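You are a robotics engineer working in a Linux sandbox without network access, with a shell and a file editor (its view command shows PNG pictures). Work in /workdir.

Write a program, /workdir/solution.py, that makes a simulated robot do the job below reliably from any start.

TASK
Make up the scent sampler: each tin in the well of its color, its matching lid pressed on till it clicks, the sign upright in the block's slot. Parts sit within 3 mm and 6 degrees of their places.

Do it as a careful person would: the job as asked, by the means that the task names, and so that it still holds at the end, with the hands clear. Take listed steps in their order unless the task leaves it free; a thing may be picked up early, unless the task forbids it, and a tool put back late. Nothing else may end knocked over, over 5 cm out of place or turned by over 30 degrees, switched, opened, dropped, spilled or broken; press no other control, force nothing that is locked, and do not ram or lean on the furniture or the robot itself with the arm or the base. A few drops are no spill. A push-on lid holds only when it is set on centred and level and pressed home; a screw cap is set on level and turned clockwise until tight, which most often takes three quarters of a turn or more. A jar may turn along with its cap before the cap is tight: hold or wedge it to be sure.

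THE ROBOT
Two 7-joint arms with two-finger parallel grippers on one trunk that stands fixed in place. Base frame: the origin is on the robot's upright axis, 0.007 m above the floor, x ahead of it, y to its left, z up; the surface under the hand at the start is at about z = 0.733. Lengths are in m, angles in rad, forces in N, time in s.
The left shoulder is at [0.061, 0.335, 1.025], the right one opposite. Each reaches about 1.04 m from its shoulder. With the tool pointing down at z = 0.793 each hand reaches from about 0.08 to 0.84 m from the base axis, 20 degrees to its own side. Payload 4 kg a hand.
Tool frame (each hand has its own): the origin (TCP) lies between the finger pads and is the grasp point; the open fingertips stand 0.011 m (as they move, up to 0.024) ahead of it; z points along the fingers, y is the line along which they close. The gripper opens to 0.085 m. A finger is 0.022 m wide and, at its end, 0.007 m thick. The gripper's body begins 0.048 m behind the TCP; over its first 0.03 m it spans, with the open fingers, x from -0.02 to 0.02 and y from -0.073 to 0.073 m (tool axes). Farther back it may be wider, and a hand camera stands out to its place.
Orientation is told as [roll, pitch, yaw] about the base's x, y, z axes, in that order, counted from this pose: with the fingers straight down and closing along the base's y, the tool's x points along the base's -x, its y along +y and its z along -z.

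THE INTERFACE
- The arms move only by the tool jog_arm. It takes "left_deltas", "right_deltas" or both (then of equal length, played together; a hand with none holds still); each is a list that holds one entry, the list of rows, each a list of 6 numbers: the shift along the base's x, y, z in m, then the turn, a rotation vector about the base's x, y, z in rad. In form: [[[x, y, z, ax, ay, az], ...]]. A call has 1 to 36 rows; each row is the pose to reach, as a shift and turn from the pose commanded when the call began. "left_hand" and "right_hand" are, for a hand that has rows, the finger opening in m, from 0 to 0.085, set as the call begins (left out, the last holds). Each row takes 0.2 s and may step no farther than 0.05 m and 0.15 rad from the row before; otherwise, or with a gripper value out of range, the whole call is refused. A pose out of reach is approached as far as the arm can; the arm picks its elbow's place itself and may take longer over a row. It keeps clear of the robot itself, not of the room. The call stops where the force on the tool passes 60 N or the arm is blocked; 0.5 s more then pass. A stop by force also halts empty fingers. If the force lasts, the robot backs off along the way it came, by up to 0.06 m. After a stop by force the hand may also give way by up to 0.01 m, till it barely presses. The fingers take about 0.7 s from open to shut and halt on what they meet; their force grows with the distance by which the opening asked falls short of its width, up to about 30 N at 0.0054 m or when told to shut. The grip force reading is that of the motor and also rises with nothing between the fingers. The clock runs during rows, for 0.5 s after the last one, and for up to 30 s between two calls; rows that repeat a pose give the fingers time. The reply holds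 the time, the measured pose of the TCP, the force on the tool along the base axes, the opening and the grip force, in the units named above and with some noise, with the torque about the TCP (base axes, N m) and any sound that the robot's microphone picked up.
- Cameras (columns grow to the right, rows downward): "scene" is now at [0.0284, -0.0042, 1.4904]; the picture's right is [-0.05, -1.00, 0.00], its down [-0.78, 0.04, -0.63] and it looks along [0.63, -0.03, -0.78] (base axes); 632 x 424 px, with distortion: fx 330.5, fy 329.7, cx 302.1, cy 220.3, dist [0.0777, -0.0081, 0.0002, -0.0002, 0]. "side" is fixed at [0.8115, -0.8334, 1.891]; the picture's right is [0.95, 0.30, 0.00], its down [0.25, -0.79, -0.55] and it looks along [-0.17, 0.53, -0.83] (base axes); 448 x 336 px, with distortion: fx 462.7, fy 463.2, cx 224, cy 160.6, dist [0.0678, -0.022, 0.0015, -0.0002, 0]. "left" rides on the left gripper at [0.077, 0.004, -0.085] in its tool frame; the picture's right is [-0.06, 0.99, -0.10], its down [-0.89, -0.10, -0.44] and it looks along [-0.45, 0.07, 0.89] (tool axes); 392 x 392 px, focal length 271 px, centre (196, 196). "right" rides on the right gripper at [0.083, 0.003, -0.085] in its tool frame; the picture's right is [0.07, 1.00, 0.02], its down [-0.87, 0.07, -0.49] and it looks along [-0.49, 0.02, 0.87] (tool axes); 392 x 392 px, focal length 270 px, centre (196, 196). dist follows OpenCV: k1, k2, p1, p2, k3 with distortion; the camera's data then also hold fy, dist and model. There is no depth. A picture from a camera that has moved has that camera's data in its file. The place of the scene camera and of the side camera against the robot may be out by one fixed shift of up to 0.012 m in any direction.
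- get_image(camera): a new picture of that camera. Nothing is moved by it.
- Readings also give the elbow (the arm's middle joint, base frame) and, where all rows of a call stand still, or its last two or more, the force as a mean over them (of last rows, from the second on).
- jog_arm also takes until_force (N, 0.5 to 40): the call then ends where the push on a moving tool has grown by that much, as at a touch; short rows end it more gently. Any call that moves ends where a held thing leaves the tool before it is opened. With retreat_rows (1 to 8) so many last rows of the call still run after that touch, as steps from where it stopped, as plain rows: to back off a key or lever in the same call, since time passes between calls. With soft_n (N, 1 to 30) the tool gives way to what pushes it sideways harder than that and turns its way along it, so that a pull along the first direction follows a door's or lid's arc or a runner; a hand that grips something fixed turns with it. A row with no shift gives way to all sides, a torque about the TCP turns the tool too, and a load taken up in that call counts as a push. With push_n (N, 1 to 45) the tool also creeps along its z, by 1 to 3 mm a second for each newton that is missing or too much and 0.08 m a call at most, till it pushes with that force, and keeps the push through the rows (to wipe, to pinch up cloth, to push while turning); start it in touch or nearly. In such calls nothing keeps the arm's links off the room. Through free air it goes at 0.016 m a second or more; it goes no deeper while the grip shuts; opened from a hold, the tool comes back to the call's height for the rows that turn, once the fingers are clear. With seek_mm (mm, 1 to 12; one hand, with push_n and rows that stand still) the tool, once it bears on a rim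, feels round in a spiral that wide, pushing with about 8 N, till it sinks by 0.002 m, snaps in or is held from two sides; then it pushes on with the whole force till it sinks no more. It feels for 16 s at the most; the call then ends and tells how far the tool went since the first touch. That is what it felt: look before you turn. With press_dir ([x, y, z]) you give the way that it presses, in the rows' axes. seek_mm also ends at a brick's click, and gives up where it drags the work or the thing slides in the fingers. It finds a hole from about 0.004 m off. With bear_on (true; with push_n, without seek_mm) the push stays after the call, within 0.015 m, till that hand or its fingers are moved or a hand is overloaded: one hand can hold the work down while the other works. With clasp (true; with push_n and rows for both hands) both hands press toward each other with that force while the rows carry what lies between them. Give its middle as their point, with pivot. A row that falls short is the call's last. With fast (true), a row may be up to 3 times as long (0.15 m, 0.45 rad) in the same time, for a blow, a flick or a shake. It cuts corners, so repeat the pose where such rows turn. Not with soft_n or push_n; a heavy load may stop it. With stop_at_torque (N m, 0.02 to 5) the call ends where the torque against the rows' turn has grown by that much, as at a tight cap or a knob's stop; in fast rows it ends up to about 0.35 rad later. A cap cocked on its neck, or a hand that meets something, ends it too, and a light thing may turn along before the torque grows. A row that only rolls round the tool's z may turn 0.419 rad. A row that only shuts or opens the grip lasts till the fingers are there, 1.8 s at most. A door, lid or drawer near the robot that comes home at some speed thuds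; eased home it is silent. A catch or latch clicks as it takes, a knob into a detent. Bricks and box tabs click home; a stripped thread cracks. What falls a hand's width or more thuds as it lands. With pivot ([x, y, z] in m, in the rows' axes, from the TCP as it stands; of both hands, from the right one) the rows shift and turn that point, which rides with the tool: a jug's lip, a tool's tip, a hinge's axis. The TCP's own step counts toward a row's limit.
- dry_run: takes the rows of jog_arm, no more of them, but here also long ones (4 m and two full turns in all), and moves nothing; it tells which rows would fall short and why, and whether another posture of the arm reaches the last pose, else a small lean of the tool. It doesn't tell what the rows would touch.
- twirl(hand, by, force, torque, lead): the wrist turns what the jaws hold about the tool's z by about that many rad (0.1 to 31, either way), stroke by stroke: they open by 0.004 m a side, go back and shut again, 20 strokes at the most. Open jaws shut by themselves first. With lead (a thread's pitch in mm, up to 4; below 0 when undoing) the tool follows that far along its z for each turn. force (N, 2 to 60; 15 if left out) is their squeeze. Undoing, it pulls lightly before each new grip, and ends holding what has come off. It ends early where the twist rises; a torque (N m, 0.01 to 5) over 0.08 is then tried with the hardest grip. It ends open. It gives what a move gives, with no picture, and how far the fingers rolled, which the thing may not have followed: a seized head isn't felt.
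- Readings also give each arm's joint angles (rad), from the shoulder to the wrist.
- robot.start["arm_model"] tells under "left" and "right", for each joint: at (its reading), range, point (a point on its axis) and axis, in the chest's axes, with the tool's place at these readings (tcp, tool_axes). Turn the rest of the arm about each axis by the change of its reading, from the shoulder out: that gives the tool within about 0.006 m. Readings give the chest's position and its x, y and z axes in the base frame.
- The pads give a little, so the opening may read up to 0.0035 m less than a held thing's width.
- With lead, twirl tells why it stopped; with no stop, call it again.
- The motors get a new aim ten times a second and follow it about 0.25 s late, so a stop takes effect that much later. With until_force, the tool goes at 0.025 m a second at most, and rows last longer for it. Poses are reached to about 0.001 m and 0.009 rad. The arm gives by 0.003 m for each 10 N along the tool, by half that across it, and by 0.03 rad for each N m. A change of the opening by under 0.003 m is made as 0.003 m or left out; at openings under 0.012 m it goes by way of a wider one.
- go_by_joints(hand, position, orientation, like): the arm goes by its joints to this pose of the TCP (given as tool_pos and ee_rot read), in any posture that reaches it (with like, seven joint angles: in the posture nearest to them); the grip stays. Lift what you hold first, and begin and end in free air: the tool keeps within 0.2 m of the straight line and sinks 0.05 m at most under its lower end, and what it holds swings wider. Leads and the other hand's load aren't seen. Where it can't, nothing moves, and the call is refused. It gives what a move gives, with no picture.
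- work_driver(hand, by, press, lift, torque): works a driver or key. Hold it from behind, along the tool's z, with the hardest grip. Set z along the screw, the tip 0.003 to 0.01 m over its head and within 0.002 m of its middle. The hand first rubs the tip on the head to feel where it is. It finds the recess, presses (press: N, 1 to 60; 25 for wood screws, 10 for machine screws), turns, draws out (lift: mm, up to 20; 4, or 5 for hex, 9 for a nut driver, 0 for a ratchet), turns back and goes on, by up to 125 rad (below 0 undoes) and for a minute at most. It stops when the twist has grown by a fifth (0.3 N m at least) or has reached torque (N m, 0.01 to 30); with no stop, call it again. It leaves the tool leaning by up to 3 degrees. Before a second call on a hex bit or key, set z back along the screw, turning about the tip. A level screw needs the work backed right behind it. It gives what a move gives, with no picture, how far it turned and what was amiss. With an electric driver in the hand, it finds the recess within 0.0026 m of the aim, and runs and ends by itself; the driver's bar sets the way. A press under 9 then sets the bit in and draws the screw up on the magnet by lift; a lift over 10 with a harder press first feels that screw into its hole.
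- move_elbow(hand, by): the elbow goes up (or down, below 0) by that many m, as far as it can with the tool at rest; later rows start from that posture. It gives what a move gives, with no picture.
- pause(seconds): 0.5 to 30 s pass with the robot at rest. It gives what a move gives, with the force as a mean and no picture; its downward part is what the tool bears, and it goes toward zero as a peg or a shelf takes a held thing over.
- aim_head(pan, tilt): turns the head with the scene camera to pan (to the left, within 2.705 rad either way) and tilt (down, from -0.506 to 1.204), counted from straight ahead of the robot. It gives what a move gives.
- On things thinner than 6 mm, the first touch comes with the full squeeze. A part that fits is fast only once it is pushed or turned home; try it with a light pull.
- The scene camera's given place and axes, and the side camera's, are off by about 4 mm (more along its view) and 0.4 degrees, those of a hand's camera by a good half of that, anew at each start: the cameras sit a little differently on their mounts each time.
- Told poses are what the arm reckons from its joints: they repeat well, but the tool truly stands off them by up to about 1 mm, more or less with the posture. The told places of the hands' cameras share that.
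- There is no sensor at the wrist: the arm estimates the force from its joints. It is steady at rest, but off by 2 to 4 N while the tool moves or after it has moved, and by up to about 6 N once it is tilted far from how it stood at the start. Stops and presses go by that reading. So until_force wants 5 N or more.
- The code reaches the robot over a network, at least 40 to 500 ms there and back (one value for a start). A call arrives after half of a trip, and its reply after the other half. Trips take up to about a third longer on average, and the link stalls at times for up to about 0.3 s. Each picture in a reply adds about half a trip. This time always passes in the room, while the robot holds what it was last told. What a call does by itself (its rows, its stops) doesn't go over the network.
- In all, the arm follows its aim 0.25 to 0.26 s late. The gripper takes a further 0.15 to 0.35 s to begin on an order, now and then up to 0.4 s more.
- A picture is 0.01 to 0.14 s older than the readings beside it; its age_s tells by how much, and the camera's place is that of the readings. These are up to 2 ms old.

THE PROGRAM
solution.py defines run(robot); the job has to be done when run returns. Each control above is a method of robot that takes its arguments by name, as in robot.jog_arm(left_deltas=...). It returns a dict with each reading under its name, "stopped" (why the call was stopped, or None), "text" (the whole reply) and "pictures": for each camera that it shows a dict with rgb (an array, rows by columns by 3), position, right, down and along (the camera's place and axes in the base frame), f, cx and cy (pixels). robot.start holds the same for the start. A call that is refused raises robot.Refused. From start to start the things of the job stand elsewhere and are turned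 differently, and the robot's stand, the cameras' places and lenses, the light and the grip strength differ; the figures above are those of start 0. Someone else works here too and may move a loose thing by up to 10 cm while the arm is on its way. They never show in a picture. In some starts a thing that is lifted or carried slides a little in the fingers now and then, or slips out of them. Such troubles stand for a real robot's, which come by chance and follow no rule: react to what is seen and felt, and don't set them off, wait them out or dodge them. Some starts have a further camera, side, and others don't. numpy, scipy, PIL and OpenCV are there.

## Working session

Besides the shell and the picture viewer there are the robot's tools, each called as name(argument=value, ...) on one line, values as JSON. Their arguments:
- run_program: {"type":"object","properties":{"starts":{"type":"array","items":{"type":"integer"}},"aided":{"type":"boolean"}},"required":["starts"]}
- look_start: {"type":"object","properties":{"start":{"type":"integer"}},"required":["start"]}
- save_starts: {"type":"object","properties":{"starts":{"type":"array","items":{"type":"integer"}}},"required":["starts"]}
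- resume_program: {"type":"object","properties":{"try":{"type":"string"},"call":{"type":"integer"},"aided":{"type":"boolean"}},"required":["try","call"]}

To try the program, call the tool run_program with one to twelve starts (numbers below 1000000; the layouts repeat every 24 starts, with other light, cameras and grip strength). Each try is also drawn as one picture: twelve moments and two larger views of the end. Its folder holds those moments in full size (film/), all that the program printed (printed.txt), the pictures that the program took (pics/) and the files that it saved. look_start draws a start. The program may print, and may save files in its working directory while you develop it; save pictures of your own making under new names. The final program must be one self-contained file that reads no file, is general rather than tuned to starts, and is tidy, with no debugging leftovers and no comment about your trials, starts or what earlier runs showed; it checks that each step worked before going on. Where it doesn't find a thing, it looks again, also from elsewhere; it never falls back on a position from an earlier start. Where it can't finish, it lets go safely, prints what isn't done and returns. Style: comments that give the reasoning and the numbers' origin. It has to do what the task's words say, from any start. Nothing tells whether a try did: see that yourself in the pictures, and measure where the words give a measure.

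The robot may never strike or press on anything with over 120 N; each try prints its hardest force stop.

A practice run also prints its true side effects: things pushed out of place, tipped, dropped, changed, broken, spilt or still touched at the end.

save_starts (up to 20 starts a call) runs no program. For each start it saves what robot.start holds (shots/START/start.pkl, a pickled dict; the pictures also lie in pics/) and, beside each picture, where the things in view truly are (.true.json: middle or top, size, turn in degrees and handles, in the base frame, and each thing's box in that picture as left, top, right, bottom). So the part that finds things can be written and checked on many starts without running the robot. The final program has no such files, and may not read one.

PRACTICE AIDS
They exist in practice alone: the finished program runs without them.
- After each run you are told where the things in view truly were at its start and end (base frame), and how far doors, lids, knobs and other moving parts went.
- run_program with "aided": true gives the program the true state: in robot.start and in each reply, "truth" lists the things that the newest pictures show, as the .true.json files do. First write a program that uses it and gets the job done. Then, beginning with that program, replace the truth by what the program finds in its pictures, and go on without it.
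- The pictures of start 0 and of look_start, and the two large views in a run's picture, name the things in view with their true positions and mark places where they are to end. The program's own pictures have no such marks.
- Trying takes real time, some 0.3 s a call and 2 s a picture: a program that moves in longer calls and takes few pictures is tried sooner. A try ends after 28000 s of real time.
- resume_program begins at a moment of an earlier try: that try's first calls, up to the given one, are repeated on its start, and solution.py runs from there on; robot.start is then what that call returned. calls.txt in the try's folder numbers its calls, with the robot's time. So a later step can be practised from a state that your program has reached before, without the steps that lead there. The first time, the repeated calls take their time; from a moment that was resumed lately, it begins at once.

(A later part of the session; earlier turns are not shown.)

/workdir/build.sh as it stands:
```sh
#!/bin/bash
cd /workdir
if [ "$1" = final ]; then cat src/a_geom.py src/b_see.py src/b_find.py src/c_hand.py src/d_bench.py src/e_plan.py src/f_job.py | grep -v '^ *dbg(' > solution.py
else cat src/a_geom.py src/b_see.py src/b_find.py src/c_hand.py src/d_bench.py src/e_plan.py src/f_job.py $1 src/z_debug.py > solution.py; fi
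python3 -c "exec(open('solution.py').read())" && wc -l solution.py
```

```bash
cd /workdir && cat src/d_bench.py src/e_plan.py
```

```text
# --------------------------------------------------------------------------- what is known

class Bench:
    """The table's height, the kit's scale, where each thing is and which parts are in place."""

    def __init__(self):
        self.table, self.scale, self.measured = TABLE, 1.0, False
        self.things, self.done = {}, set()
        self.wells = ["paint"] * 5  # their colours, once they are read
        self.overview, self.head_shift = None, np.zeros(3)

    def hull(self, thing):
        return self.things[thing](self.scale * body(thing.kind))

    def cloud(self, *but):
        return np.vstack([np.zeros((0, 3))] + [pose(part_points(thing.kind, self.scale))
                                               for thing, pose in self.things.items() if thing not in but])

    def thickness(self, part):
        return self.scale * (SIGN[1] if part == THE_SIGN else 2 * RADIUS[part.kind])

    def opening(self, part):
        """Room for 7 mm on either side; for the sign, also for its leaning or the hand's."""
        return 0.06 if part == THE_SIGN else self.thickness(part) + 0.014

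    def seat(self, part):
        """Where a part belongs."""
        if part == THE_SIGN:
            place = np.array([0, SLOT_Y, BLOCK[2] - SINK["sign"]])
        else:
            place = well(self.wells.index(part.colour))
            place += UP * (HEIGHT["tin"] - SINK["lid"]) * (part.kind == "lid")
        return self.things[THE_BLOCK] @ Pose(self.scale * place)

    def is_seated(self, part):
        """Whether a part was last seen down in its seat; a lid rests 2 mm high until it is pressed.
        Beyond 2 degrees the sign topples against the slot's side."""
        offset = self.seat(part).inverse() @ self.things[part]
        high, tilt = (0.003, 0.03) if part == THE_SIGN else (0.006, 0.1)
        return np.hypot(*offset.p[:2]) < 0.003 and offset.p[2] < high and offset.tilt < tilt

    def free_spot(self, near, *but):
        """A bare place on the table that both hands reach with ease."""
        spots = lattice(np.arange(0.36, 0.57, 0.02), np.arange(-0.2, 0.21, 0.02), self.table)
        room = np.minimum(cKDTree(self.cloud(*but)[:, :2]).query(spots[:, :2])[0], 0.09)
        bare = self.overview.sample("pale", self.overview.project(spots[:, None] + ring(0.08, 0, 12)))
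        return spots[np.argmax(20 * room + bare.mean(1) - np.linalg.norm(spots - near, axis=1))]

    def search(self, view, thing, places):
        """Find a big thing among these places: its pose and the kit's scale, or None."""
        scales = (self.scale,) if self.measured or thing != THE_BLOCK else (0.94, 1, 1.06)
        pose, scale, score = search(view, probes_of(thing.kind, self.wells), places, scales)
        dbg("SEARCH", thing.kind, pose.p, pose.yaw, score)
        return (pose, scale) if score > 0.78 else None

    def survey(self, picture):
        """Take in the head camera's picture; gives the things that it shows."""
        view = View(picture, camera_pose(picture).shifted(self.head_shift), table_white(picture["rgb"]))
        places = lattice(np.arange(0.25, 1.05, 0.012), np.arange(-0.7, 0.7, 0.012), self.table)
        self.overview, seen = view, {}
        if found := self.search(view, THE_BLOCK, places):
            doubt = (0.01, 0.01, 0, 0, 0, 0.03, 0 if self.measured else 0.03)
            seen[THE_BLOCK], self.scale, _ = fit(view, block_shapes(self.wells), *found, doubt, (4, 3, 2))
            view.hide(seen[THE_BLOCK](self.scale * body("block")), 0)
        if found := self.search(view, THE_LEAFLET, places):
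            doubt = (0.02, 0.02, 0, 0, 0, 0.1, 0)
            seen[THE_LEAFLET] = fit(view, LEAFLET_SHAPES, *found, doubt, (5, 3, 2))[0]
            view.hide(seen[THE_LEAFLET](self.scale * PRINT), 0)
        for part in self.done:
            view.hide(self.hull(part))
        if found := self.search(view, THE_REST, places):
            seen[THE_REST], seen[THE_SIGN] = found[0], found[0].shifted(UP * REST_FLOOR * self.scale)
            for thing in (THE_REST, THE_SIGN):
                view.hide(seen[thing](self.scale * body(thing.kind)), 0)
        for colour in COLOURS:
            kinds = [kind for kind in RADIUS if Thing(kind, colour) not in self.done]
            seen.update(spot_parts(view, colour, kinds, self.table, self.scale))
        for thing, pose in seen.items():  # within a centimetre, a hand's camera knew better
            if thing not in self.things or np.linalg.norm(pose.p - self.things[thing].p) > 0.01:
                self.things[thing] = pose
        return seen

    def measure(self, view):
        """From a hand's picture of the whole block: the scale, the wells' colours, and by how much
        the head camera is out."""
        rough, rough_scale = self.things[THE_BLOCK], self.scale
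        if not (found := self.search(view, THE_BLOCK, self.places_in(view))):
            raise Trouble("the block is not in sight")
        block, scale, share = fit(view, block_shapes(self.wells), *found,
                                  (0.005, 0.005, 0, 0, 0.005, 0.03, 0.03), (10, 5, 3, 3, 2))
        floors = view.project(block(scale * np.array([well(i) + ring(0.01, 0, 8) for i in range(5)])))
        wells = [max(COLOURS, key=lambda colour: view.sample(colour, floor).mean()) for floor in floors]
        dbg("MEASURE", block.p, block.yaw, scale, share, wells, rough.p, rough_scale)
        if share < 0.7 or len(set(wells)) < 5:
            raise Trouble("the block's wells can't be made out")
        self.scale, self.wells, self.measured = scale, wells, True
        if np.linalg.norm((block.p - rough.p)[:2]) < 0.035:  # more than that, and it has been moved
            def corrected(point):
                return block.p + (point - rough.p) * scale / rough_scale
            self.head_shift = corrected(self.overview.camera.p) - self.overview.camera.p
            self.things = {}
            self.survey(self.overview.picture)
        self.things[THE_BLOCK] = Pose(block.p, turn(yaw=block.yaw))

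    def places_in(self, view):
        middle = view.point_at(np.array(view.hidden.shape[::-1]) / 2, self.table)
        return around(middle, 0.2, 0.01)

    def fit_block(self, view, near=None):
        """Measure the block anew; False if it isn't there.  What is in place moves with it."""
        view, near = view.copy(), near or self.things[THE_BLOCK]
        carried_along = near @ self.things[THE_BLOCK].inverse()
        for part in self.done:
            view.hide(carried_along(self.hull(part)), 3)
        block, _, share = fit(view, block_shapes(self.wells), Pose(np.r_[near.p[:2], self.table], near.R),
                              self.scale, (0.003, 0.003, 0.001, 0, 0, 0.01, 0))
        dbg("BLOCK", (block.p - near.p) * 1e3, (block.yaw - near.yaw) * 1e3, share)
        if share > 0.55:
            self.things[THE_BLOCK] = block
            self.things.update({part: self.seat(part) for part in self.done})
        return share > 0.55

    def fit_rest(self, view, near):
        """Measure the sign in its rest; False if it isn't there."""
        if near.inverse()(view.camera.p)[0] > 0:  # it reads the same from behind: use the nearer end
            near = near @ Pose(np.zeros(3), turn(yaw=np.pi))
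        rest, _, share = fit(view, REST_SHAPES, near, self.scale, (0.006, 0.006, 0, 0, 0, 0.1, 0), (24, 8, 3, 2))
        sign = fit_sign(view, rest.shifted(UP * REST_FLOOR * self.scale), self.scale, 0.002, 0.004)
        dbg("REST", rest.p, rest.yaw, share)
        if share < 0.25 or not sign:
            return False
        self.things.update({THE_REST: rest, THE_SIGN: self.leaning(sign, rest)})
        return True

    def leaning(self, sign, slot):
        """Where the sign's top shows well off its slot, its foot is still in there and it leans."""
        off = -sign.inverse()(slot.p)[1]
        return sign if abs(off) < 0.004 else sign @ nudge(np.array([0, -off, 0, -off / SIGN[2] / self.scale, 0, 0]))

    def locate(self, view, thing):
        """Look for a thing anywhere in a hand's picture; True if it is there."""
        if THE_LEAFLET in self.things:
            view.hide(self.things[THE_LEAFLET](self.scale * PRINT))
        if thing == THE_BLOCK:
            found = self.search(view, thing, self.places_in(view))
            if found and not self.measured:
                self.things[thing], self.scale = found
            return bool(found) and (not self.measured or self.fit_block(view, found[0]))
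        if thing == THE_SIGN:  # pale on pale it is hard to find, but its dark rest is not
            view.hide(self.hull(THE_BLOCK))
            if THE_REST in self.things and self.fit_rest(view, self.things[THE_REST]):
                return True
            found = self.search(view, THE_REST, self.places_in(view))
            return bool(found) and self.fit_rest(view, found[0])
        for other, pose in self.things.items():  # its neighbours, for the fingers to pass them
            if other.kind in RADIUS and other != thing and other not in self.done:
                share, pose = fit_standing(view, other, pose, self.scale, (0.005, 0.005, 0, 0, 0, 0, 0))
                if share > 0.55:
                    self.things[other] = pose
        self.hide_look_alikes(view, thing)
        if pose := locate_part(view, thing, self.things.get(thing), self.table, self.scale):
            self.things[thing] = pose
        return bool(pose)

    def hide_look_alikes(self, view, part):
        """Mask what else has a part's colour: its label, its well and its mate.  Where the part
        was left on them, they stay in sight."""
        index, block = self.wells.index(part.colour), self.things[THE_BLOCK]
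        view.hide(block(self.scale * box((*LABEL, 0), label(index))), 4)
        mate = Thing("lid" if part.kind == "tin" else "tin", part.colour)
        hulls = [block(self.scale * (well(index) + ring(RADIUS["tin"], 0, 24)))]
        for hull in hulls + ([self.hull(mate)] if mate in self.things else []):
            if part not in self.things or np.linalg.norm((self.things[part].p - hull.mean(0))[:2]) > 0.03:
                view.hide(hull, 4)


# ---------------------------------------------------------------------------------- planning

@dataclass
class Plan:
    part: Thing
    hand: Hand
    hold: Pose  # of the hand, in the part's frame
    source: Pose  # of the part, as it is taken
    target: Pose  # and as it is set down
    final: bool  # whether that is its seat, or only a better place to take it from


def holds(kind, scale):
    """Ways to hold a part: the hand's pose in its frame, pitched about the line of the jaws."""
    if kind == "sign":  # by its top 30 mm, which keeps the fingers above the lids
        return [Pose(np.array([along, 0, SIGN[2] * scale - 0.014]), turn(0, pitch)).backed(0.008)
                for pitch in np.radians([0, 10, -10, 20, 30]) for along in (0, 0.02, -0.02)]
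    found = []
    for pitch in np.radians(sorted(np.r_[5, -5, -150:151:10], key=abs)):
        if kind == "tin":  # high enough for the fingertips to stay 5 mm off the block
            height, depth = scale * (0.028 if abs(pitch) < 0.75 else 0.02), scale * 0.0105
        elif abs(pitch) < 0.75:  # the pads' lowest point 1.5 mm off the table
            height = 0.008
            depth = (0.0025 - 0.007 * abs(np.sin(pitch))) / np.cos(pitch) + 0.004
        else:
            break
        reach = tip_reach(2 * RADIUS[kind] * scale)
        found.append(Pose(UP * height, turn(0, pitch)).backed(reach - depth))
    return found


def stances(kind, pose, most_lean):
    """Poses that are as good as this one, with their costs.  Tins and lids are round.  The sign
    reads the same from behind, and may lean in a slot (degrees), which lends the arm some reach."""
    if kind != "sign":
        return [(0, pose @ Pose(np.zeros(3), turn(yaw=a))) for a in np.radians(np.arange(0, 360, 15))]
    return [(12 * abs(lean), pose @ Pose(np.zeros(3), turn(lean, 0, flip)))
            for lean in np.radians(np.arange(-most_lean, most_lean + 1)) for flip in (0, np.pi)]


def resting_stances(kind, spot, scale):
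    """Ways to leave a tin or lid on the table.  From up to 30 degrees it drops back on its foot;
    a tin that can't be stood up in one go may be left on its side."""
    found = []
    for tip, yaw in product(np.radians([0, 15, -15, 30, -30, 90, -90]), np.radians(np.arange(0, 360, 20))):
        R = turn(0, tip, yaw)
        middle = Pose(spot + UP * scale * middle_height(kind, R), R)
        found.append((6 * abs(tip), middle.backed(-scale * HEIGHT[kind] / 2)))
    return found


def way_out(part, pose):
    """The line along which a part is reached for and lifted: the sign has to follow its slot."""
    return pose.R[:, 2] if part == THE_SIGN else UP


def best_stance(bench, part, hand, hold, choices, cloud, most_tilt):
    """Of the part's poses, the one at which this hold is easiest: (cost, pose).  A hand that is
    upright, well within reach, 12 mm clear of everything and need not turn costs nothing."""
    boxes, best = hand_boxes(bench.opening(part)), (np.inf, None)
    cloud = cloud[np.linalg.norm(cloud - choices[0][1].p, axis=1) < 0.35]
    for cost, stance in sorted(choices, key=lambda choice: choice[0]):
        pose = stance @ hold
        under = -pose.angles[1]  # pitched this way, the camera hangs below the hand
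        cost += 2 * pose.tilt + max(under, 0) + 0.05 * abs(hand.unwrapped(pose) - hand.yaw)
        if (cost >= best[0] or pose.tilt > most_tilt or under > 0.62
                or lowest(pose, boxes) < bench.table + 0.001):
            continue
        slack = min(hand.slack(pose), hand.slack(pose.shifted(0.04 * way_out(part, stance))))
        if slack >= 0:
            cost += 40 * max(0.008 - slack, 0) + 6 * max(1 - clearance(pose, boxes, cloud) / 0.012, 0) ** 2
            best = min(best, (cost, stance), key=lambda b: b[0])
    return best


def make_plan(bench, part, handicaps):
    """The easiest way to bring a part to its seat, or else to where it can be taken better.
    `handicaps` is what it costs to use each hand."""
    cloud, at = bench.cloud(part), bench.things[part]
    sources, seats = stances(part.kind, at, 14), stances(part.kind, bench.seat(part), 3)
    seats = [(3 * cost, pose) for cost, pose in seats]
    rests = part != THE_SIGN and resting_stances(part.kind, bench.free_spot(at.p, part), bench.scale)
    least, plan = np.inf, None
    for hold, hand in product(holds(part.kind, bench.scale), handicaps):
        taking, source = best_stance(bench, part, hand, hold, sources, cloud, 1.06)
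        taking += handicaps[hand] + 15 * abs(hold.p[0]) * (part == THE_SIGN)
        for detour, targets, most_tilt in ((0, seats, 0.56), (4, rests, 1.06)):
            if targets and taking + detour < least:
                leaving, target = best_stance(bench, part, hand, hold, targets, cloud, most_tilt)
                if taking + detour + leaving < least:
                    least = taking + detour + leaving
                    plan = Plan(part, hand, hold, source, target, final=not detour)
    if not plan:
        raise Trouble(f"neither hand can bring {part} to its place")
    dbg("PLAN", str(part), plan.hand.side, round(least, 2), np.degrees((plan.source @ plan.hold).angles).round(), np.degrees((plan.target @ plan.hold).angles).round(), plan.final)
    return plan


def route(hand, goal, boxes, cloud, table):
    """Stops on the way to a pose: up, across and down.  The lowest crossing passes 2 cm over a
    lidded tin in the block.  Where the sign or the leaflet is in the way, or the reach is short,
    the hand goes higher, or comes in toward the shoulder to turn there."""
    def gap(pose):
        return clearance(pose, boxes, cloud[np.linalg.norm(cloud - pose.p, axis=1) < 0.35])

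    wanted = min(0.02, gap(hand.aim), gap(goal)) - 0.002
    least_slack = min(0, hand.slack(hand.aim), hand.slack(goal)) - 0.004
    routes, direct = [], [(0, 0)] * bool(np.linalg.norm(goal.p - hand.aim.p) < 0.03)
    for tuck, height in [*direct, *product((0, 0.06, 0.14), (0.075, 0.125, 0.18))]:
        up, over = (hand.within_reach(q.shifted(UP * max(table + height - lowest(q, boxes), 0)))
                    for q in (hand.aim, goal))
        inner = [hand.within_reach(Pose(q.p, turn(yaw=q.angles[2])), tuck) for q in (up, over) if tuck]
        stops = [hand.aim, up, *inner, over, goal]
        poses = [q for a, b in zip(stops, stops[1:]) for q in hand.sweep(a, b, 0.015)]
        if min(map(hand.slack, poses)) >= least_slack:
            routes.append((min(map(gap, poses)), stops[1:]))
            if routes[-1][0] >= wanted:
                return stops[1:]
    room, stops = max(routes, key=lambda r: r[0], default=(0, None))
    dbg("TIGHT ROUTE", room, wanted, len(routes))
    if room < 0.004:
        raise Trouble(f"the {hand.side} hand has no clear way")
    return stops
```

```bash
cd /workdir && cat src/f_job.py src/z_debug.py
```

```text
# ----------------------------------------------------------------------------------- the job

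class Job:
    """One hand works at a time; the other waits beside the robot."""

    def __init__(self, robot):
        self.robot, self.bench = robot, Bench()
        self.hands = [Hand(robot, side) for side in ("left", "right")]
        self.hand = None  # the one that is out
        self.carried = None  # the plan of the part that it holds
        self.mishaps = Counter()  # by part and hand

    # Getting about

    def travel(self, goal, opening=None):
        hand, bench, plan = self.hand, self.bench, self.carried
        middles, halves = hand_boxes(hand.width if opening is None else max(opening, hand.width))
        if plan:  # the part counts as a box round it
            corners = plan.hold.inverse()(bench.scale * body(plan.part.kind))
            middles = np.vstack([middles, (corners.max(0) + corners.min(0)) / 2])
            halves = np.vstack([halves, np.ptp(corners, axis=0) / 2])
        stops = route(hand, goal, (middles, halves), bench.cloud(plan and plan.part), bench.table)
        for i, stop in enumerate(stops):
            if stop is goal or not (stop.close_to(hand.aim) or stop.close_to(goal)):
                hand.move(stop, opening=opening if i else None)
                self.check_grip()

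    def check_grip(self):
        """The pads may give by 3.5 mm on a tin or lid; half the sign's thickness tells it from air."""
        if self.carried:
            part, thickness = self.carried.part, self.bench.thickness(self.carried.part)
            if abs(self.hand.width - thickness) > min(0.004, thickness / 2):
                self.carried = None
                raise Trouble(f"{part} is not in the fingers")

    def home(self, hand):
        """Beside the robot, out of the head camera's view and of the other arm's way."""
        return Pose(np.array([0.32, 0.68 * np.sign(hand.shoulder[1]), self.bench.table + 0.22]),
                    turn(yaw=np.pi))

    def park(self):
        if self.hand:
            self.travel(self.home(self.hand))
        self.hand = None

    def use(self, hand):
        """Bring a hand out.  The first time, it calibrates its camera over a bare place."""
        if hand is not self.hand:
            self.park()
            self.hand = hand
        if not hand.mount:
            spot, best = self.bench.free_spot(hand.aim.p) + UP * 0.06, (0.4, None, None)
            for yaw in np.radians([180, 125, 235]):
                if best[0] < 0.8:
                    self.travel(hand.within_reach(Pose(spot, turn(yaw=yaw)) @ Pose(np.array([-0.04, 0, 0]))),
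                                opening=0.085)
                    best = max(best, hand.calibration(), key=lambda found: found[0])
            _, hand.mount, hand.white = best
        if not hand.mount:
            raise Trouble(f"the {hand.side} camera doesn't show the fingers clearly")

    def upright_over(self, point, back):
        """An upright hand as near as it gets to `back` behind a point, turned as little as need be."""
        hand = self.hand
        wishes = [Pose(point, turn(yaw=yaw)) @ Pose(np.array([-back, 0, 0]))
                  for yaw in np.radians(np.arange(0, 360, 30))]
        wishes = [q for q in wishes if hand.slack(hand.within_reach(q)) > -0.001]
        return hand.within_reach(min(wishes, key=lambda q: (
            np.linalg.norm(hand.within_reach(q).p - q.p) + 0.01 * abs(hand.unwrapped(q) - hand.yaw))))

    # Looking

    def look(self):
        view, pose = self.hand.look()
        if plan := self.carried:
            view.hide((pose @ plan.hold.inverse())(self.bench.scale * body(plan.part.kind)), 3)
        return self.hand.hide_fingers(view, pose)

    def look_down_on(self, point):
        """From 0.2 m up the picture spans 0.4 m, and its middle lies 0.07 m ahead of the fingers."""
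        self.travel(self.upright_over(np.r_[point[:2], self.bench.table + 0.2], 0.07),
                    opening=None if self.carried else 0.085)
        return self.look()

    def survey(self):
        self.park()
        return self.bench.survey(self.robot.get_image(camera="scene")["pictures"]["scene"])

    def nearest_hand(self, point):
        return min(self.hands, key=lambda hand: np.linalg.norm(hand.shoulder - point))

    def find(self, thing):
        """Look for a thing that isn't where it was: from higher up, from the head, and then with
        the hands over the whole table."""
        bench = self.bench
        dbg("FIND", str(thing))
        if self.hand and self.hand.mount and thing in bench.things:
            if bench.locate(self.look_down_on(bench.things[thing].p), thing):
                return
        if not self.carried:
            if thing in self.survey():
                return
            for point in lattice((0.45, 0.75), (0.4, 0.13, -0.13, -0.4), bench.table):
                self.use(self.nearest_hand(point))
                if bench.locate(self.look_down_on(point), thing):
                    return
        raise Trouble(f"{thing} is nowhere to be seen")

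    def get_bearings(self):
        """Survey the table, feel its height, and measure the block from close by."""
        bench = self.bench
        self.find(THE_BLOCK)
        self.use(hand := self.nearest_hand(bench.things[THE_BLOCK].p))
        self.travel(self.upright_over(bench.free_spot(hand.aim.p) + UP * 0.05, 0), opening=0.055)
        if not hand.push(0.06, 8, step=0.002):
            raise Trouble("the fingers don't meet the table")
        bench.table = hand.pose.p[2] - tip_reach(hand.width)
        dbg("TABLE", bench.table)
        bench.measure(self.look_down_on(bench.things[THE_BLOCK].p))

    # Taking and leaving

    def plan_for(self, part):
        """Changing hands takes time, but is worth it after a mishap."""
        return make_plan(self.bench, part, {
            hand: 0.3 * (hand is not self.hand) + 0.5 * self.mishaps[part, hand] ** 2
            for hand in self.hands})

    def approach(self, part):
        """Hover over a part till two pictures in a row agree on it: somebody may be moving it."""
        bench, sighted = self.bench, False
        if part not in bench.things:
            self.find(part)
        for _ in range(6):
            plan, before = self.plan_for(part), bench.things[part]
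            self.use(plan.hand)
            self.travel((plan.source @ plan.hold).shifted(0.055 * way_out(part, plan.source)),
                        opening=bench.opening(part))
            if not bench.locate(self.look(), part):
                self.find(part)
                continue
            moved = bench.things[part].p - before.p
            dbg("SEEN", str(part), moved * 1e3, np.degrees(bench.things[part].tilt), err(part, bench.things[part]))
            if sighted and np.linalg.norm(moved) < 0.003:
                plan.source = plan.source.shifted(moved)
                return plan
            sighted = True
        raise Trouble(f"{part} doesn't stay put")

    def grasp(self, plan):
        hand, pose = self.hand, plan.source @ plan.hold
        if hand.move(pose, step=0.005, touch=8) and hand.pose.p[2] > pose.p[2] + 0.003:
            raise Trouble(f"the fingers met something on the way down to {plan.part}")
        hand.grip(0)
        self.carried = plan
        self.check_grip()

    def release(self):
        plan, self.carried = self.carried, None
        self.bench.things[plan.part] = self.hand.pose @ plan.hold.inverse()
        if plan.part == THE_SIGN:  # 2 mm to either side: it can rock itself to rest, but not topple
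            self.hand.grip(self.bench.thickness(THE_SIGN) + 0.004)
        self.hand.grip(self.bench.opening(plan.part))
        self.rise()

    def rise(self):
        self.hand.move(self.hand.within_reach(self.hand.aim.shifted(UP * 0.045)), step=0.015)

    def set_down(self, target):
        """Lower the carried part till it bears on something, and let go."""
        pose = target @ self.carried.hold
        self.travel(self.hand.within_reach(pose.shifted(0.03 * way_out(self.carried.part, target))))
        self.hand.move(pose, step=0.003, touch=7) or self.hand.push(0.012, 7)
        self.release()

    def sight_seat(self, plan):
        """Hold the part near its seat and measure both in one picture, so that what is left of the
        camera's error cancels and a slide in the fingers shows.  Gives the part's pose to aim for."""
        bench, hand, part = self.bench, self.hand, plan.part
        stance = bench.seat(part).inverse() @ plan.target
        # A tin or lid is held away from the camera, so that it hides neither seat nor label.
        aside, above = {"tin": (0.04, 0.061), "lid": (0.035, 0.045), "sign": (0, 0.032)}[part.kind]
        for higher in (0, 0.03, 0):
            self.travel(hand.within_reach(
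                bench.seat(part) @ stance @ Pose(np.array([aside, 0, above + higher])) @ plan.hold))
            view, pose = hand.look()
            held = self.see_held(view, part, pose @ plan.hold.inverse())
            plan.hold = held.inverse() @ pose
            hand.hide_fingers(view, pose).hide(held(bench.scale * body(part.kind)), 3)
            if bench.fit_block(view):
                plan.target = bench.seat(part) @ stance
                return plan.target.shifted(self.play_of_tin(view, part.colour) if part.kind == "lid" else 0)
            if higher:
                self.find(THE_BLOCK)
        raise Trouble("the block can't be made out")

    def see_held(self, view, part, expected):
        """The jaws centre a part between them, but it may have slid along the pads."""
        if part == THE_SIGN:
            share, held = 1, fit_sign(view, expected, self.bench.scale, 0.003, 0.001) or expected
        else:
            share, held = fit_standing(view, part, expected, self.bench.scale, (0.003, 0.001, 0.003, 0, 0, 0, 0))
        dbg("HELD", str(part), (expected.inverse() @ held).p * 1e3, share, err(part, held))
        if share < 0.38:
            raise Trouble(f"{part} sits askew in the fingers")
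        return held

    def play_of_tin(self, view, colour):
        """How far a tin stands off the middle of its well, which leaves it a millimetre."""
        bench, tin = self.bench, Thing("tin", colour)
        share, pose = fit_standing(view, tin, bench.seat(tin), bench.scale, (0.002, 0.002, 0.0005, 0, 0, 0, 0))
        dbg("PLAY", (pose.p - bench.seat(tin).p) * 1e3, share, err(tin, pose))
        if share < 0.3:
            bench.done.discard(tin)
            raise Trouble(f"{tin} is no longer in its well")
        return pose.p - bench.seat(tin).p

    def seat(self, plan):
        """Lower the part into its seat.  One that stops on the rim is lifted and aimed anew, then
        a little to each side: the chamfers take up about 1.5 mm."""
        hand, sink = self.hand, SINK[plan.part.kind] * self.bench.scale
        for aside in 0.0012 * np.array([(0, 0), (0, 0), (1, 0), (-1, 0), (0, 1), (0, -1)]):
            target = self.sight_seat(plan) @ Pose(np.r_[aside, 0])
            self.travel(target.backed(sink + 0.012) @ plan.hold)
            hand.clicked = False
            hand.move(target.backed(-0.008) @ plan.hold, step=0.0015, touch=10)
            short = hand.pose.p[2] - (target @ plan.hold).p[2]
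            dbg("SEAT", str(plan.part), (hand.pose.p - (target @ plan.hold).p) * 1e3)
            self.check_grip()
            if short < sink - 0.0045:
                if short > 0.004:  # it is in, but rubs
                    hand.push(0.012, 16)
                return self.release()
            hand.move(hand.aim.shifted(UP * 0.015))
        raise Trouble(f"{plan.part} doesn't go into its place")

    def inspect(self, part):
        """Look how a part sits that the hand has just let go of."""
        bench, view = self.bench, self.look()
        seen = bench.fit_block(view) and (self.see_sign(view) if part == THE_SIGN else bench.locate(view, part))
        dbg("SITS", str(part), seen, (bench.seat(part).inverse() @ bench.things[part]).p * 1e3, np.degrees(bench.things[part].tilt), err(part, bench.things[part]))
        if not (seen and bench.is_seated(part)):
            raise Trouble(f"{part} doesn't sit right")

    def see_sign(self, view):
        """From straight above, the sign's top shows whether it leans.  From a little to the side, it
        shows how high it stands, that is whether an end has stayed up on the block."""
        bench, hand = self.bench, self.hand
        seat = bench.seat(THE_SIGN)
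        seat = seat @ Pose(np.zeros(3), turn(yaw=np.pi * (seat.R[:, 0] @ hand.aim.R[:, 0] < 0)))
        self.travel(hand.within_reach(hand.aim.shifted(bench.seat(THE_SIGN).R[:, 1] * -0.022)))
        side_view, sign = self.look(), seat
        for _ in range(2):
            if not (sign := fit_sign(view, sign, bench.scale, 0.001, 0.007)):
                return False
            sign = fit(side_view, SIGN_TOP, sign, bench.scale, (0, 0, 0.005, 0, 0.05, 0, 0), (5, 3, 2))[0]
        bench.things[THE_SIGN] = bench.leaning(sign, seat)
        return True

    def press(self, plan):
        """Press a lid home with the shut fingertips, harder each time till it clicks.  The push
        ends with the click, so one more takes the lid all the way down."""
        hand, bench = self.hand, self.bench
        R = (plan.target @ plan.hold).R
        tip = R @ (0.007 * np.sign(round(-R[2, 0], 2)), 0, 0.004 - tip_reach(0)) - 0.004 * UP
        pose = Pose(bench.seat(plan.part)(UP * HEIGHT["lid"] * bench.scale) - tip, R)
        hand.grip(0)
        hand.move(pose.shifted(UP * 0.007), step=0.01)
        for force in (22, 32, 40, 40):
            if not hand.clicked:
                hand.push(0.025, force, step=0.001)
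        hand.push(0.025, 22, step=0.001)
        proud = hand.pose.p[2] - pose.p[2]
        self.rise()
        dbg("PRESSED", str(plan.part), proud * 1e3, hand.clicked)
        if not hand.clicked or proud > 0.004:
            raise Trouble(f"{plan.part} doesn't click home")

    def straighten_sign(self):
        """The slot lets the sign lean by 7 degrees.  Shutting the fingers on it right over the slot
        stands it on its foot again; an end that is up on the block drops in when drawn off it."""
        bench = self.bench
        askew, bench.things[THE_SIGN] = bench.things[THE_SIGN], bench.seat(THE_SIGN)
        plan = self.plan_for(THE_SIGN)
        stance = bench.seat(THE_SIGN).inverse() @ plan.target
        self.use(hand := plan.hand)
        self.travel(hand.within_reach(plan.target.backed(0.05) @ plan.hold), opening=0.06)
        if not bench.fit_block(self.look()):
            self.find(THE_BLOCK)
            raise Trouble("the block has moved")
        plan.source = bench.seat(THE_SIGN) @ stance
        self.grasp(plan)
        if abs(askew.R[2, 0]) > 0.05:
            downhill = -np.sign(askew.R[2, 0]) * unit(askew.R[:, 0] * (1, 1, 0))
            hand.move(hand.aim.shifted(0.01 * downhill), step=0.002, touch=8)
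        else:
            hand.push(0.005, 6, step=0.001)
        self.release()

    def bring(self, part):
        """Bring one part to its place, if need be by way of a better place to take it from."""
        if part == THE_SIGN and self.sign_in_slot():
            self.straighten_sign()
        else:
            for _ in range(4):
                plan = self.approach(part)
                if self.bench.is_seated(part):
                    break
                self.grasp(plan)
                self.hand.move(self.hand.aim.shifted(0.035 * way_out(part, plan.source)), step=0.007)
                self.check_grip()
                if plan.final:
                    self.seat(plan)
                    break
                self.set_down(plan.target)
        self.inspect(part)
        if part.kind == "lid":
            self.press(plan)
        self.bench.done.add(part)

    def sign_in_slot(self):
        at = self.bench.things.get(THE_SIGN)
        return at is not None and np.linalg.norm(at.p - self.bench.seat(THE_SIGN).p) < 0.025

    def back_off(self):
        """After trouble: put back what is still held, free the fingers and rise."""
        if self.carried and self.hand.width > self.bench.thickness(self.carried.part) * 0.85:
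            self.set_down(self.carried.source)
        elif self.hand:
            self.carried = None
            if self.hand.read("finger_force") > 15 and self.hand.width > 0.001:
                self.hand.grip(self.hand.width + 0.014)
            if self.hand.aim.p[2] < self.bench.table + 0.13:
                self.rise()

    def attempt(self, step, *arguments):
        try:
            step(*arguments)
            return True
        except (Trouble, self.robot.Refused) as trouble:
            print(f"Trouble: {trouble}")
            return False

    def recover(self):
        any(self.attempt(self.back_off) for _ in range(3))

    def work(self):
        """All tins, then all lids, then the sign, with six goes at each.  Gives what is left undone."""
        done = self.bench.done
        parts = [Thing(kind, colour) for kind in RADIUS for colour in COLOURS] + [THE_SIGN]
        for hand in self.hands:  # they start with the last joint near an end: turn off it first
            self.attempt(hand.move, Pose(hand.aim.p, turn(yaw=np.pi / 2 * (1 if hand.yaw < np.pi else -1))))
            self.attempt(hand.move, self.home(hand))
        for _ in range(3):
            if self.attempt(self.get_bearings):
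                break
            self.recover()
        goes = Counter()
        while self.bench.measured and not self.carried:
            ready = [part for part in parts if part not in done and goes[part] < 6
                     and (part.kind != "lid" or Thing("tin", part.colour) in done)]
            if not ready:
                break
            goes[ready[0]] += 1
            if not self.attempt(self.bring, ready[0]):
                self.mishaps[ready[0], self.hand] += 1
                self.recover()
        self.attempt(self.park)
        return [part for part in parts if part not in done]


def run(robot):
    undone = Job(robot).work()
    print("Not in place: " + ", ".join(map(str, undone)) if undone else "The sampler is made up.")


# ---- development wrapper (not part of the final program)
import pickle as _pk, time as _tm, traceback as _tb, builtins as _bi
_run = run
_out = None
TRUTH = {}
def dbg(*a):
    _bi.print(*[np.round(x, 3).tolist() if isinstance(x, (np.ndarray, float, np.floating)) else x for x in a], file=_out, flush=True)
def print(*a):
    _bi.print(*a); dbg('PRINT', *a)
def err(part, pose):
    t = TRUTH.get({'tin': f'{part.colour} tin candle', 'lid': f'{part.colour} tin lid', 'sign': 'sampler sign'}[part.kind])
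    return '' if not t else f"ERR {np.round((pose(UP * t['size'][2] / 2) - t['centre']) * 1e3, 1).tolist()} tilt {t['tilt']}"
class _Spy:
    def __init__(s, r):
        s.r = r; s.start = r.start; s.Refused = r.Refused; s.log = []; s.last = r.start; s.n = 0
        for t in r.start.get('truth') or []: TRUTH[t['name']] = t
    def __getattr__(s, name):
        def call(**k):
            rep = getattr(s.r, name)(**k); s.n += 1
            for t in rep.get('truth') or []:
                TRUTH[t['name']] = t
            if 'left_tool_pos' in rep: s.last = rep
            if name == 'get_image':
                tag = '<'.join(f.name for f in _tb.extract_stack()[-5:-1][::-1])
                c = k['camera']; p = dict(rep['pictures'][c]); p['rgb'] = cv2.imencode('.png', p['rgb'])[1]
                s.log.append(dict(tag=tag, cam=c, pic=p, state={a: v for a, v in s.last.items() if a not in ('pictures', 'truth', 'text', 'arm_model')}, T=dict(TRUTH), fresh=[t['name'] for t in rep.get('truth') or []]))
                dbg(f'  #{s.n} PIC {len(s.log)-1} {c} {tag}')
            elif name == 'jog_arm':
                for h in ('left', 'right'):
                    if h + '_deltas' in k:
                        ex = [x[:200].replace("the force on the tool changed by as much as was asked; the commanded pose now lies on the row's line, as far along as the tool got", 'touch') for x in rep['text'].split('\n') if not x.startswith(('left_', 'right_', 't:', 'chest', 'head')) and 'allow a turn' not in x]
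                        dbg(f'  #{s.n}', h[0], rep['t'], len(k[h + '_deltas'][0]), {a: round(v, 4) if isinstance(v, float) else v for a, v in k.items() if 'deltas' not in a} or '', rep[h + '_tool_pos'], rep[h + '_ee_rot'], 'F', rep[h + '_ft_force'], 'w', rep[h + '_width'], rep[h + '_finger_force'], 'j', np.round(rep[h + '_joint angles'], 1)[[2, 3, 6]], *ex)
            else: dbg(f'  #{s.n}', name, rep['text'][-150:].replace('\n', ' '))
            return rep
        return call
def run(robot):
    global _out
    _out = open('trace.txt', 'w'); spy = _Spy(robot); t0 = _tm.process_time()
    try: _run(spy)
    except BaseException:
        dbg(_tb.format_exc()); raise
    finally:
        dbg('CPU', _tm.process_time() - t0); _pk.dump(spy.log, open('log.pkl', 'wb'))
```

```bash
cd /workdir && ./build.sh && cat tr.sh summ.py sheet.py ed.py
```

```text
1500 solution.py
#!/bin/bash
# tr.sh run_start [pattern]: trace without jog lines
f=$(ls -d runs/$1 | tail -1)/trace.txt
awk '/ PIC /{p=$3; next} /^  #/{next} {print "p" p, $0}' $f | cut -c1-190 | grep -E "${2:-.}"
import sys,re,glob,numpy as np
for d in sorted(glob.glob('runs/'+sys.argv[1]+'*')):
    print(d); prev=None; tips=[]
    for l in open(d+'/trace.txt'):
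        l=l.rstrip()
        if ' PIC ' in l: pic=l.split()[2]
        if l.startswith('HELD'):
            v=np.array(eval(re.search(r'\[.*\]',l).group())); t=int(l.split('tilt')[1].split()[0])
            if 'grip' not in l and (np.abs(v-prev).max()>0.002 or t>1): print('  SLIDE pic',pic,l[5:],np.round((v-prev)*1e3,1))
            prev=v
        elif l.startswith('SEAT'):
            if abs(eval(re.search(r'\[.*\]',l).group())[2])>2: print('  ',l)
        elif l.startswith('DONE'):
            if np.abs(eval(re.search(r'\[.*\]',l).group())).max()>2 or l.split()[-1]!='0': print('  ',l)
        elif l.startswith(('TIP','PRESS')):
            if 'snap' in l or 'TIP 40' in l: tips.append(l[:7]+('' if 'snap' in l else 'NONE'))
        elif not l.startswith(('  #','PICK','CPU','OPEN')): print('  pic',pic,l[:230])
    print('  ',tips)
import pickle,sys,numpy as np,glob,cv2
from PIL import Image,ImageDraw
items=[]
for a in sys.argv[1:]:
    r,ii=a.split(':'); d='runs/'+r; L=pickle.load(open(d+'/log.pkl','rb'))
    items+=[(r,int(i),L[int(i)]) for i in ii.split(',')]
n=min(4,len(items)); W=Image.new('RGB',(392*n,392*((len(items)+n-1)//n)))
for k,(r,i,l) in enumerate(items):
    m=Image.fromarray(cv2.imdecode(l['pic']['rgb'],1))
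    if m.size[0]==632: m=m.crop((120,0,512,392))
    ImageDraw.Draw(m).text((3,3),f"{r}:{i} {l['cam']} {l['tag']}",fill=(255,0,0)); W.paste(m,(392*(k%n),392*(k//n)))
W.save('tmp/z.png')
def sub(f,a,b,n=1):
    s=open('/workdir/src/'+f+'.py').read()
    assert s.count(a)>=1,(f,a[:60])
    open('/workdir/src/'+f+'.py','w').write(s.replace(a,b,n))
def span(f,a,z,b):
    """replace from the start of a up to (not including) z"""
    s=open('/workdir/src/'+f+'.py').read(); i=s.index(a); j=s.index(z,i+1) if z else len(s)
    open('/workdir/src/'+f+'.py','w').write(s[:i]+b+s[j:])
```

run_program(starts=[0,7,13,26], aided=true)

```text
start 0: the program ran to its end; ended at 523 s after 253 calls; force stops 0; side effects: none; picture: runs/011_start0/film.png
truly, at the start (base frame, m): sampler block middle [0.669, -0.144, 0.746], turned -89.0 degrees; purple tin candle middle [0.533, -0.023, 0.751], turned -149.0 degrees; green tin candle middle [0.688, 0.147, 0.751], turned -38.0 degrees; yellow tin candle middle [0.507, 0.134, 0.751], turned -55.0 degrees; pink tin candle middle [0.659, 0.303, 0.751], turned 25.0 degrees; blue tin candle middle [0.759, 0.087, 0.751], turned 55.0 degrees; sampler sign middle [0.834, -0.186, 0.782], turned 82.0 degrees; purple tin lid middle [0.464, -0.294, 0.739], turned 80.0 degrees; green tin lid middle [0.684, -0.434, 0.739], turned -75.0 degrees; yellow tin lid middle [0.621, -0.396, 0.739], turned 136.0 degrees; pink tin lid middle [0.623, -0.474, 0.739], turned 165.0 degrees; blue tin lid middle [0.779, -0.382, 0.739], turned 73.0 degrees
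truly, at the end (base frame, m): sampler block middle [0.669, -0.144, 0.746], turned -89.0 degrees; purple tin candle middle [0.666, -0.011, 0.765], turned -147.0 degrees; green tin candle middle [0.667, -0.077, 0.765], turned -96.0 degrees; yellow tin candle middle [0.668, -0.144, 0.765], turned -101.0 degrees; pink tin candle middle [0.668, -0.21, 0.765], turned 26.0 degrees; blue tin candle middle [0.669, -0.277, 0.765], turned 130.0 degrees; sampler sign middle [0.713, -0.143, 0.79], turned 91.0 degrees; purple tin lid middle [0.666, -0.011, 0.78], turned 81.0 degrees; green tin lid middle [0.667, -0.077, 0.78], turned -44.0 degrees; yellow tin lid middle [0.668, -0.144, 0.78], turned 136.0 degrees; pink tin lid middle [0.668, -0.21, 0.78], turned 165.0 degrees; blue tin lid middle [0.669, -0.277, 0.78], turned 74.0 degrees
Trouble: the sign doesn't sit right
The sampler is made up.

start 7: the program ran to its end; ended at 492 s after 254 calls; force stops 0; side effects: none; picture: runs/011_start7/film.png
truly, at the start (base frame, m): sampler block middle [0.694, -0.076, 0.752], turned -82.0 degrees; purple tin candle middle [0.444, 0.003, 0.757], turned 166.0 degrees; green tin candle middle [0.803, 0.009, 0.757], turned -63.0 degrees; yellow tin candle middle [0.632, 0.168, 0.757], turned 86.0 degrees; pink tin candle middle [0.437, 0.127, 0.757], turned -138.0 degrees; blue tin candle middle [0.762, 0.245, 0.757], turned 3.0 degrees; sampler sign middle [0.817, -0.158, 0.79], turned 97.0 degrees; purple tin lid middle [0.562, -0.449, 0.744], turned 167.0 degrees; green tin lid middle [0.549, -0.059, 0.744], turned 104.0 degrees; yellow tin lid middle [0.77, -0.351, 0.744], turned 19.0 degrees; pink tin lid middle [0.588, -0.36, 0.744], turned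 11.0 degrees; blue tin lid middle [0.471, -0.164, 0.744], turned -83.0 degrees
truly, at the end (base frame, m): sampler block middle [0.694, -0.076, 0.752], turned -82.0 degrees; purple tin candle middle [0.672, 0.065, 0.772], turned 160.0 degrees; green tin candle middle [0.682, -0.006, 0.772], turned -144.0 degrees; yellow tin candle middle [0.692, -0.076, 0.772], turned 94.0 degrees; pink tin candle middle [0.703, -0.147, 0.772], turned -175.0 degrees; blue tin candle middle [0.713, -0.217, 0.772], turned -78.0 degrees; sampler sign middle [0.74, -0.07, 0.798], turned 98.0 degrees; purple tin lid middle [0.672, 0.065, 0.788], turned -65.0 degrees; green tin lid middle [0.682, -0.006, 0.788], turned 97.0 degrees; yellow tin lid middle [0.692, -0.076, 0.788], turned 12.0 degrees; pink tin lid middle [0.703, -0.147, 0.788], turned 4.0 degrees; blue tin lid middle [0.713, -0.217, 0.788], turned -89.0 degrees
The sampler is made up.

start 13: the program ran to its end; ended at 422 s after 237 calls; force stops 0; side effects: none; picture: runs/011_start13/film.png
truly, at the start (base frame, m): sampler block middle [0.606, -0.167, 0.758], turned -90.0 degrees; purple tin candle middle [0.663, 0.217, 0.763], turned -53.0 degrees; green tin candle middle [0.35, 0.074, 0.763], turned 35.0 degrees; yellow tin candle middle [0.734, 0.035, 0.763], turned -54.0 degrees; pink tin candle middle [0.325, -0.021, 0.763], turned -164.0 degrees; blue tin candle middle [0.73, -0.029, 0.763], turned 20.0 degrees; sampler sign middle [0.765, -0.287, 0.794], turned -57.0 degrees; purple tin lid middle [0.566, -0.429, 0.752], turned -91.0 degrees; green tin lid middle [0.663, -0.545, 0.752], turned -134.0 degrees; yellow tin lid middle [0.385, -0.258, 0.752], turned 70.0 degrees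; pink tin lid middle [0.693, -0.439, 0.752], turned 164.0 degrees; blue tin lid middle [0.424, -0.12, 0.752], turned 167.0 degrees; sign rest middle [0.765, -0.287, 0.755], turned -57.0 degrees
truly, at the end (base frame, m): sampler block middle [0.607, -0.167, 0.758], turned -90.0 degrees; purple tin candle middle [0.606, -0.036, 0.777], turned -54.0 degrees; green tin candle middle [0.606, -0.101, 0.777], turned 80.0 degrees; yellow tin candle middle [0.605, -0.168, 0.777], turned -39.0 degrees; pink tin candle middle [0.604, -0.232, 0.777], turned -119.0 degrees; blue tin candle middle [0.604, -0.298, 0.777], turned 20.0 degrees; sampler sign middle [0.649, -0.168, 0.802], turned -90.0 degrees; purple tin lid middle [0.606, -0.036, 0.792], turned -91.0 degrees; green tin lid middle [0.606, -0.101, 0.792], turned -134.0 degrees; yellow tin lid middle [0.605, -0.168, 0.792], turned 75.0 degrees; pink tin lid middle [0.604, -0.232, 0.792], turned 168.0 degrees; blue tin lid middle [0.604, -0.298, 0.792], turned 167.0 degrees
The sampler is made up.

start 26: the program ran to its end; ended at 547 s after 318 calls; force stops 0; side effects: none; picture: runs/011_start26/film.png
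truly, at the start (base frame, m): sampler block middle [0.457, -0.035, 0.747], turned 9.0 degrees; purple tin candle middle [0.586, 0.237, 0.752], turned 27.0 degrees; green tin candle middle [0.794, 0.219, 0.752], turned -40.0 degrees; yellow tin candle middle [0.662, 0.078, 0.752], turned -85.0 degrees; pink tin candle middle [0.466, -0.143, 0.752], turned 112.0 degrees; blue tin candle middle [0.362, 0.134, 0.752], turned 141.0 degrees; sampler sign middle [0.71, -0.129, 0.785], turned 75.0 degrees; purple tin lid middle [0.689, -0.307, 0.739], turned -166.0 degrees; green tin lid middle [0.514, -0.287, 0.739], turned 132.0 degrees; yellow tin lid middle [0.569, -0.186, 0.739], turned -29.0 degrees; pink tin lid middle [0.386, -0.358, 0.739], turned -48.0 degrees; blue tin lid middle [0.554, -0.384, 0.739], turned -28.0 degrees; sign rest middle [0.71, -0.129, 0.744], turned -105.0 degrees
truly, at the end (base frame, m): sampler block middle [0.457, -0.035, 0.747], turned 9.0 degrees; purple tin candle middle [0.319, -0.059, 0.767], turned -110.0 degrees; green tin candle middle [0.388, -0.048, 0.767], turned -31.0 degrees; yellow tin candle middle [0.458, -0.037, 0.767], turned -91.0 degrees; pink tin candle middle [0.527, -0.026, 0.767], turned 106.0 degrees; blue tin candle middle [0.597, -0.015, 0.767], turned 134.0 degrees; sampler sign middle [0.449, 0.01, 0.793], turned -171.0 degrees; purple tin lid middle [0.319, -0.059, 0.783], turned -173.0 degrees; green tin lid middle [0.388, -0.048, 0.783], turned 125.0 degrees; yellow tin lid middle [0.458, -0.037, 0.784], turned -20.0 degrees; pink tin lid middle [0.527, -0.026, 0.783], turned -54.0 degrees; blue tin lid middle [0.597, -0.015, 0.783], turned -34.0 degrees
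Trouble: the purple tin is not in the fingers
Trouble: the block is nowhere to be seen
Trouble: the sign doesn't sit right
Trouble: the sign doesn't sit right
The sampler is made up.
```

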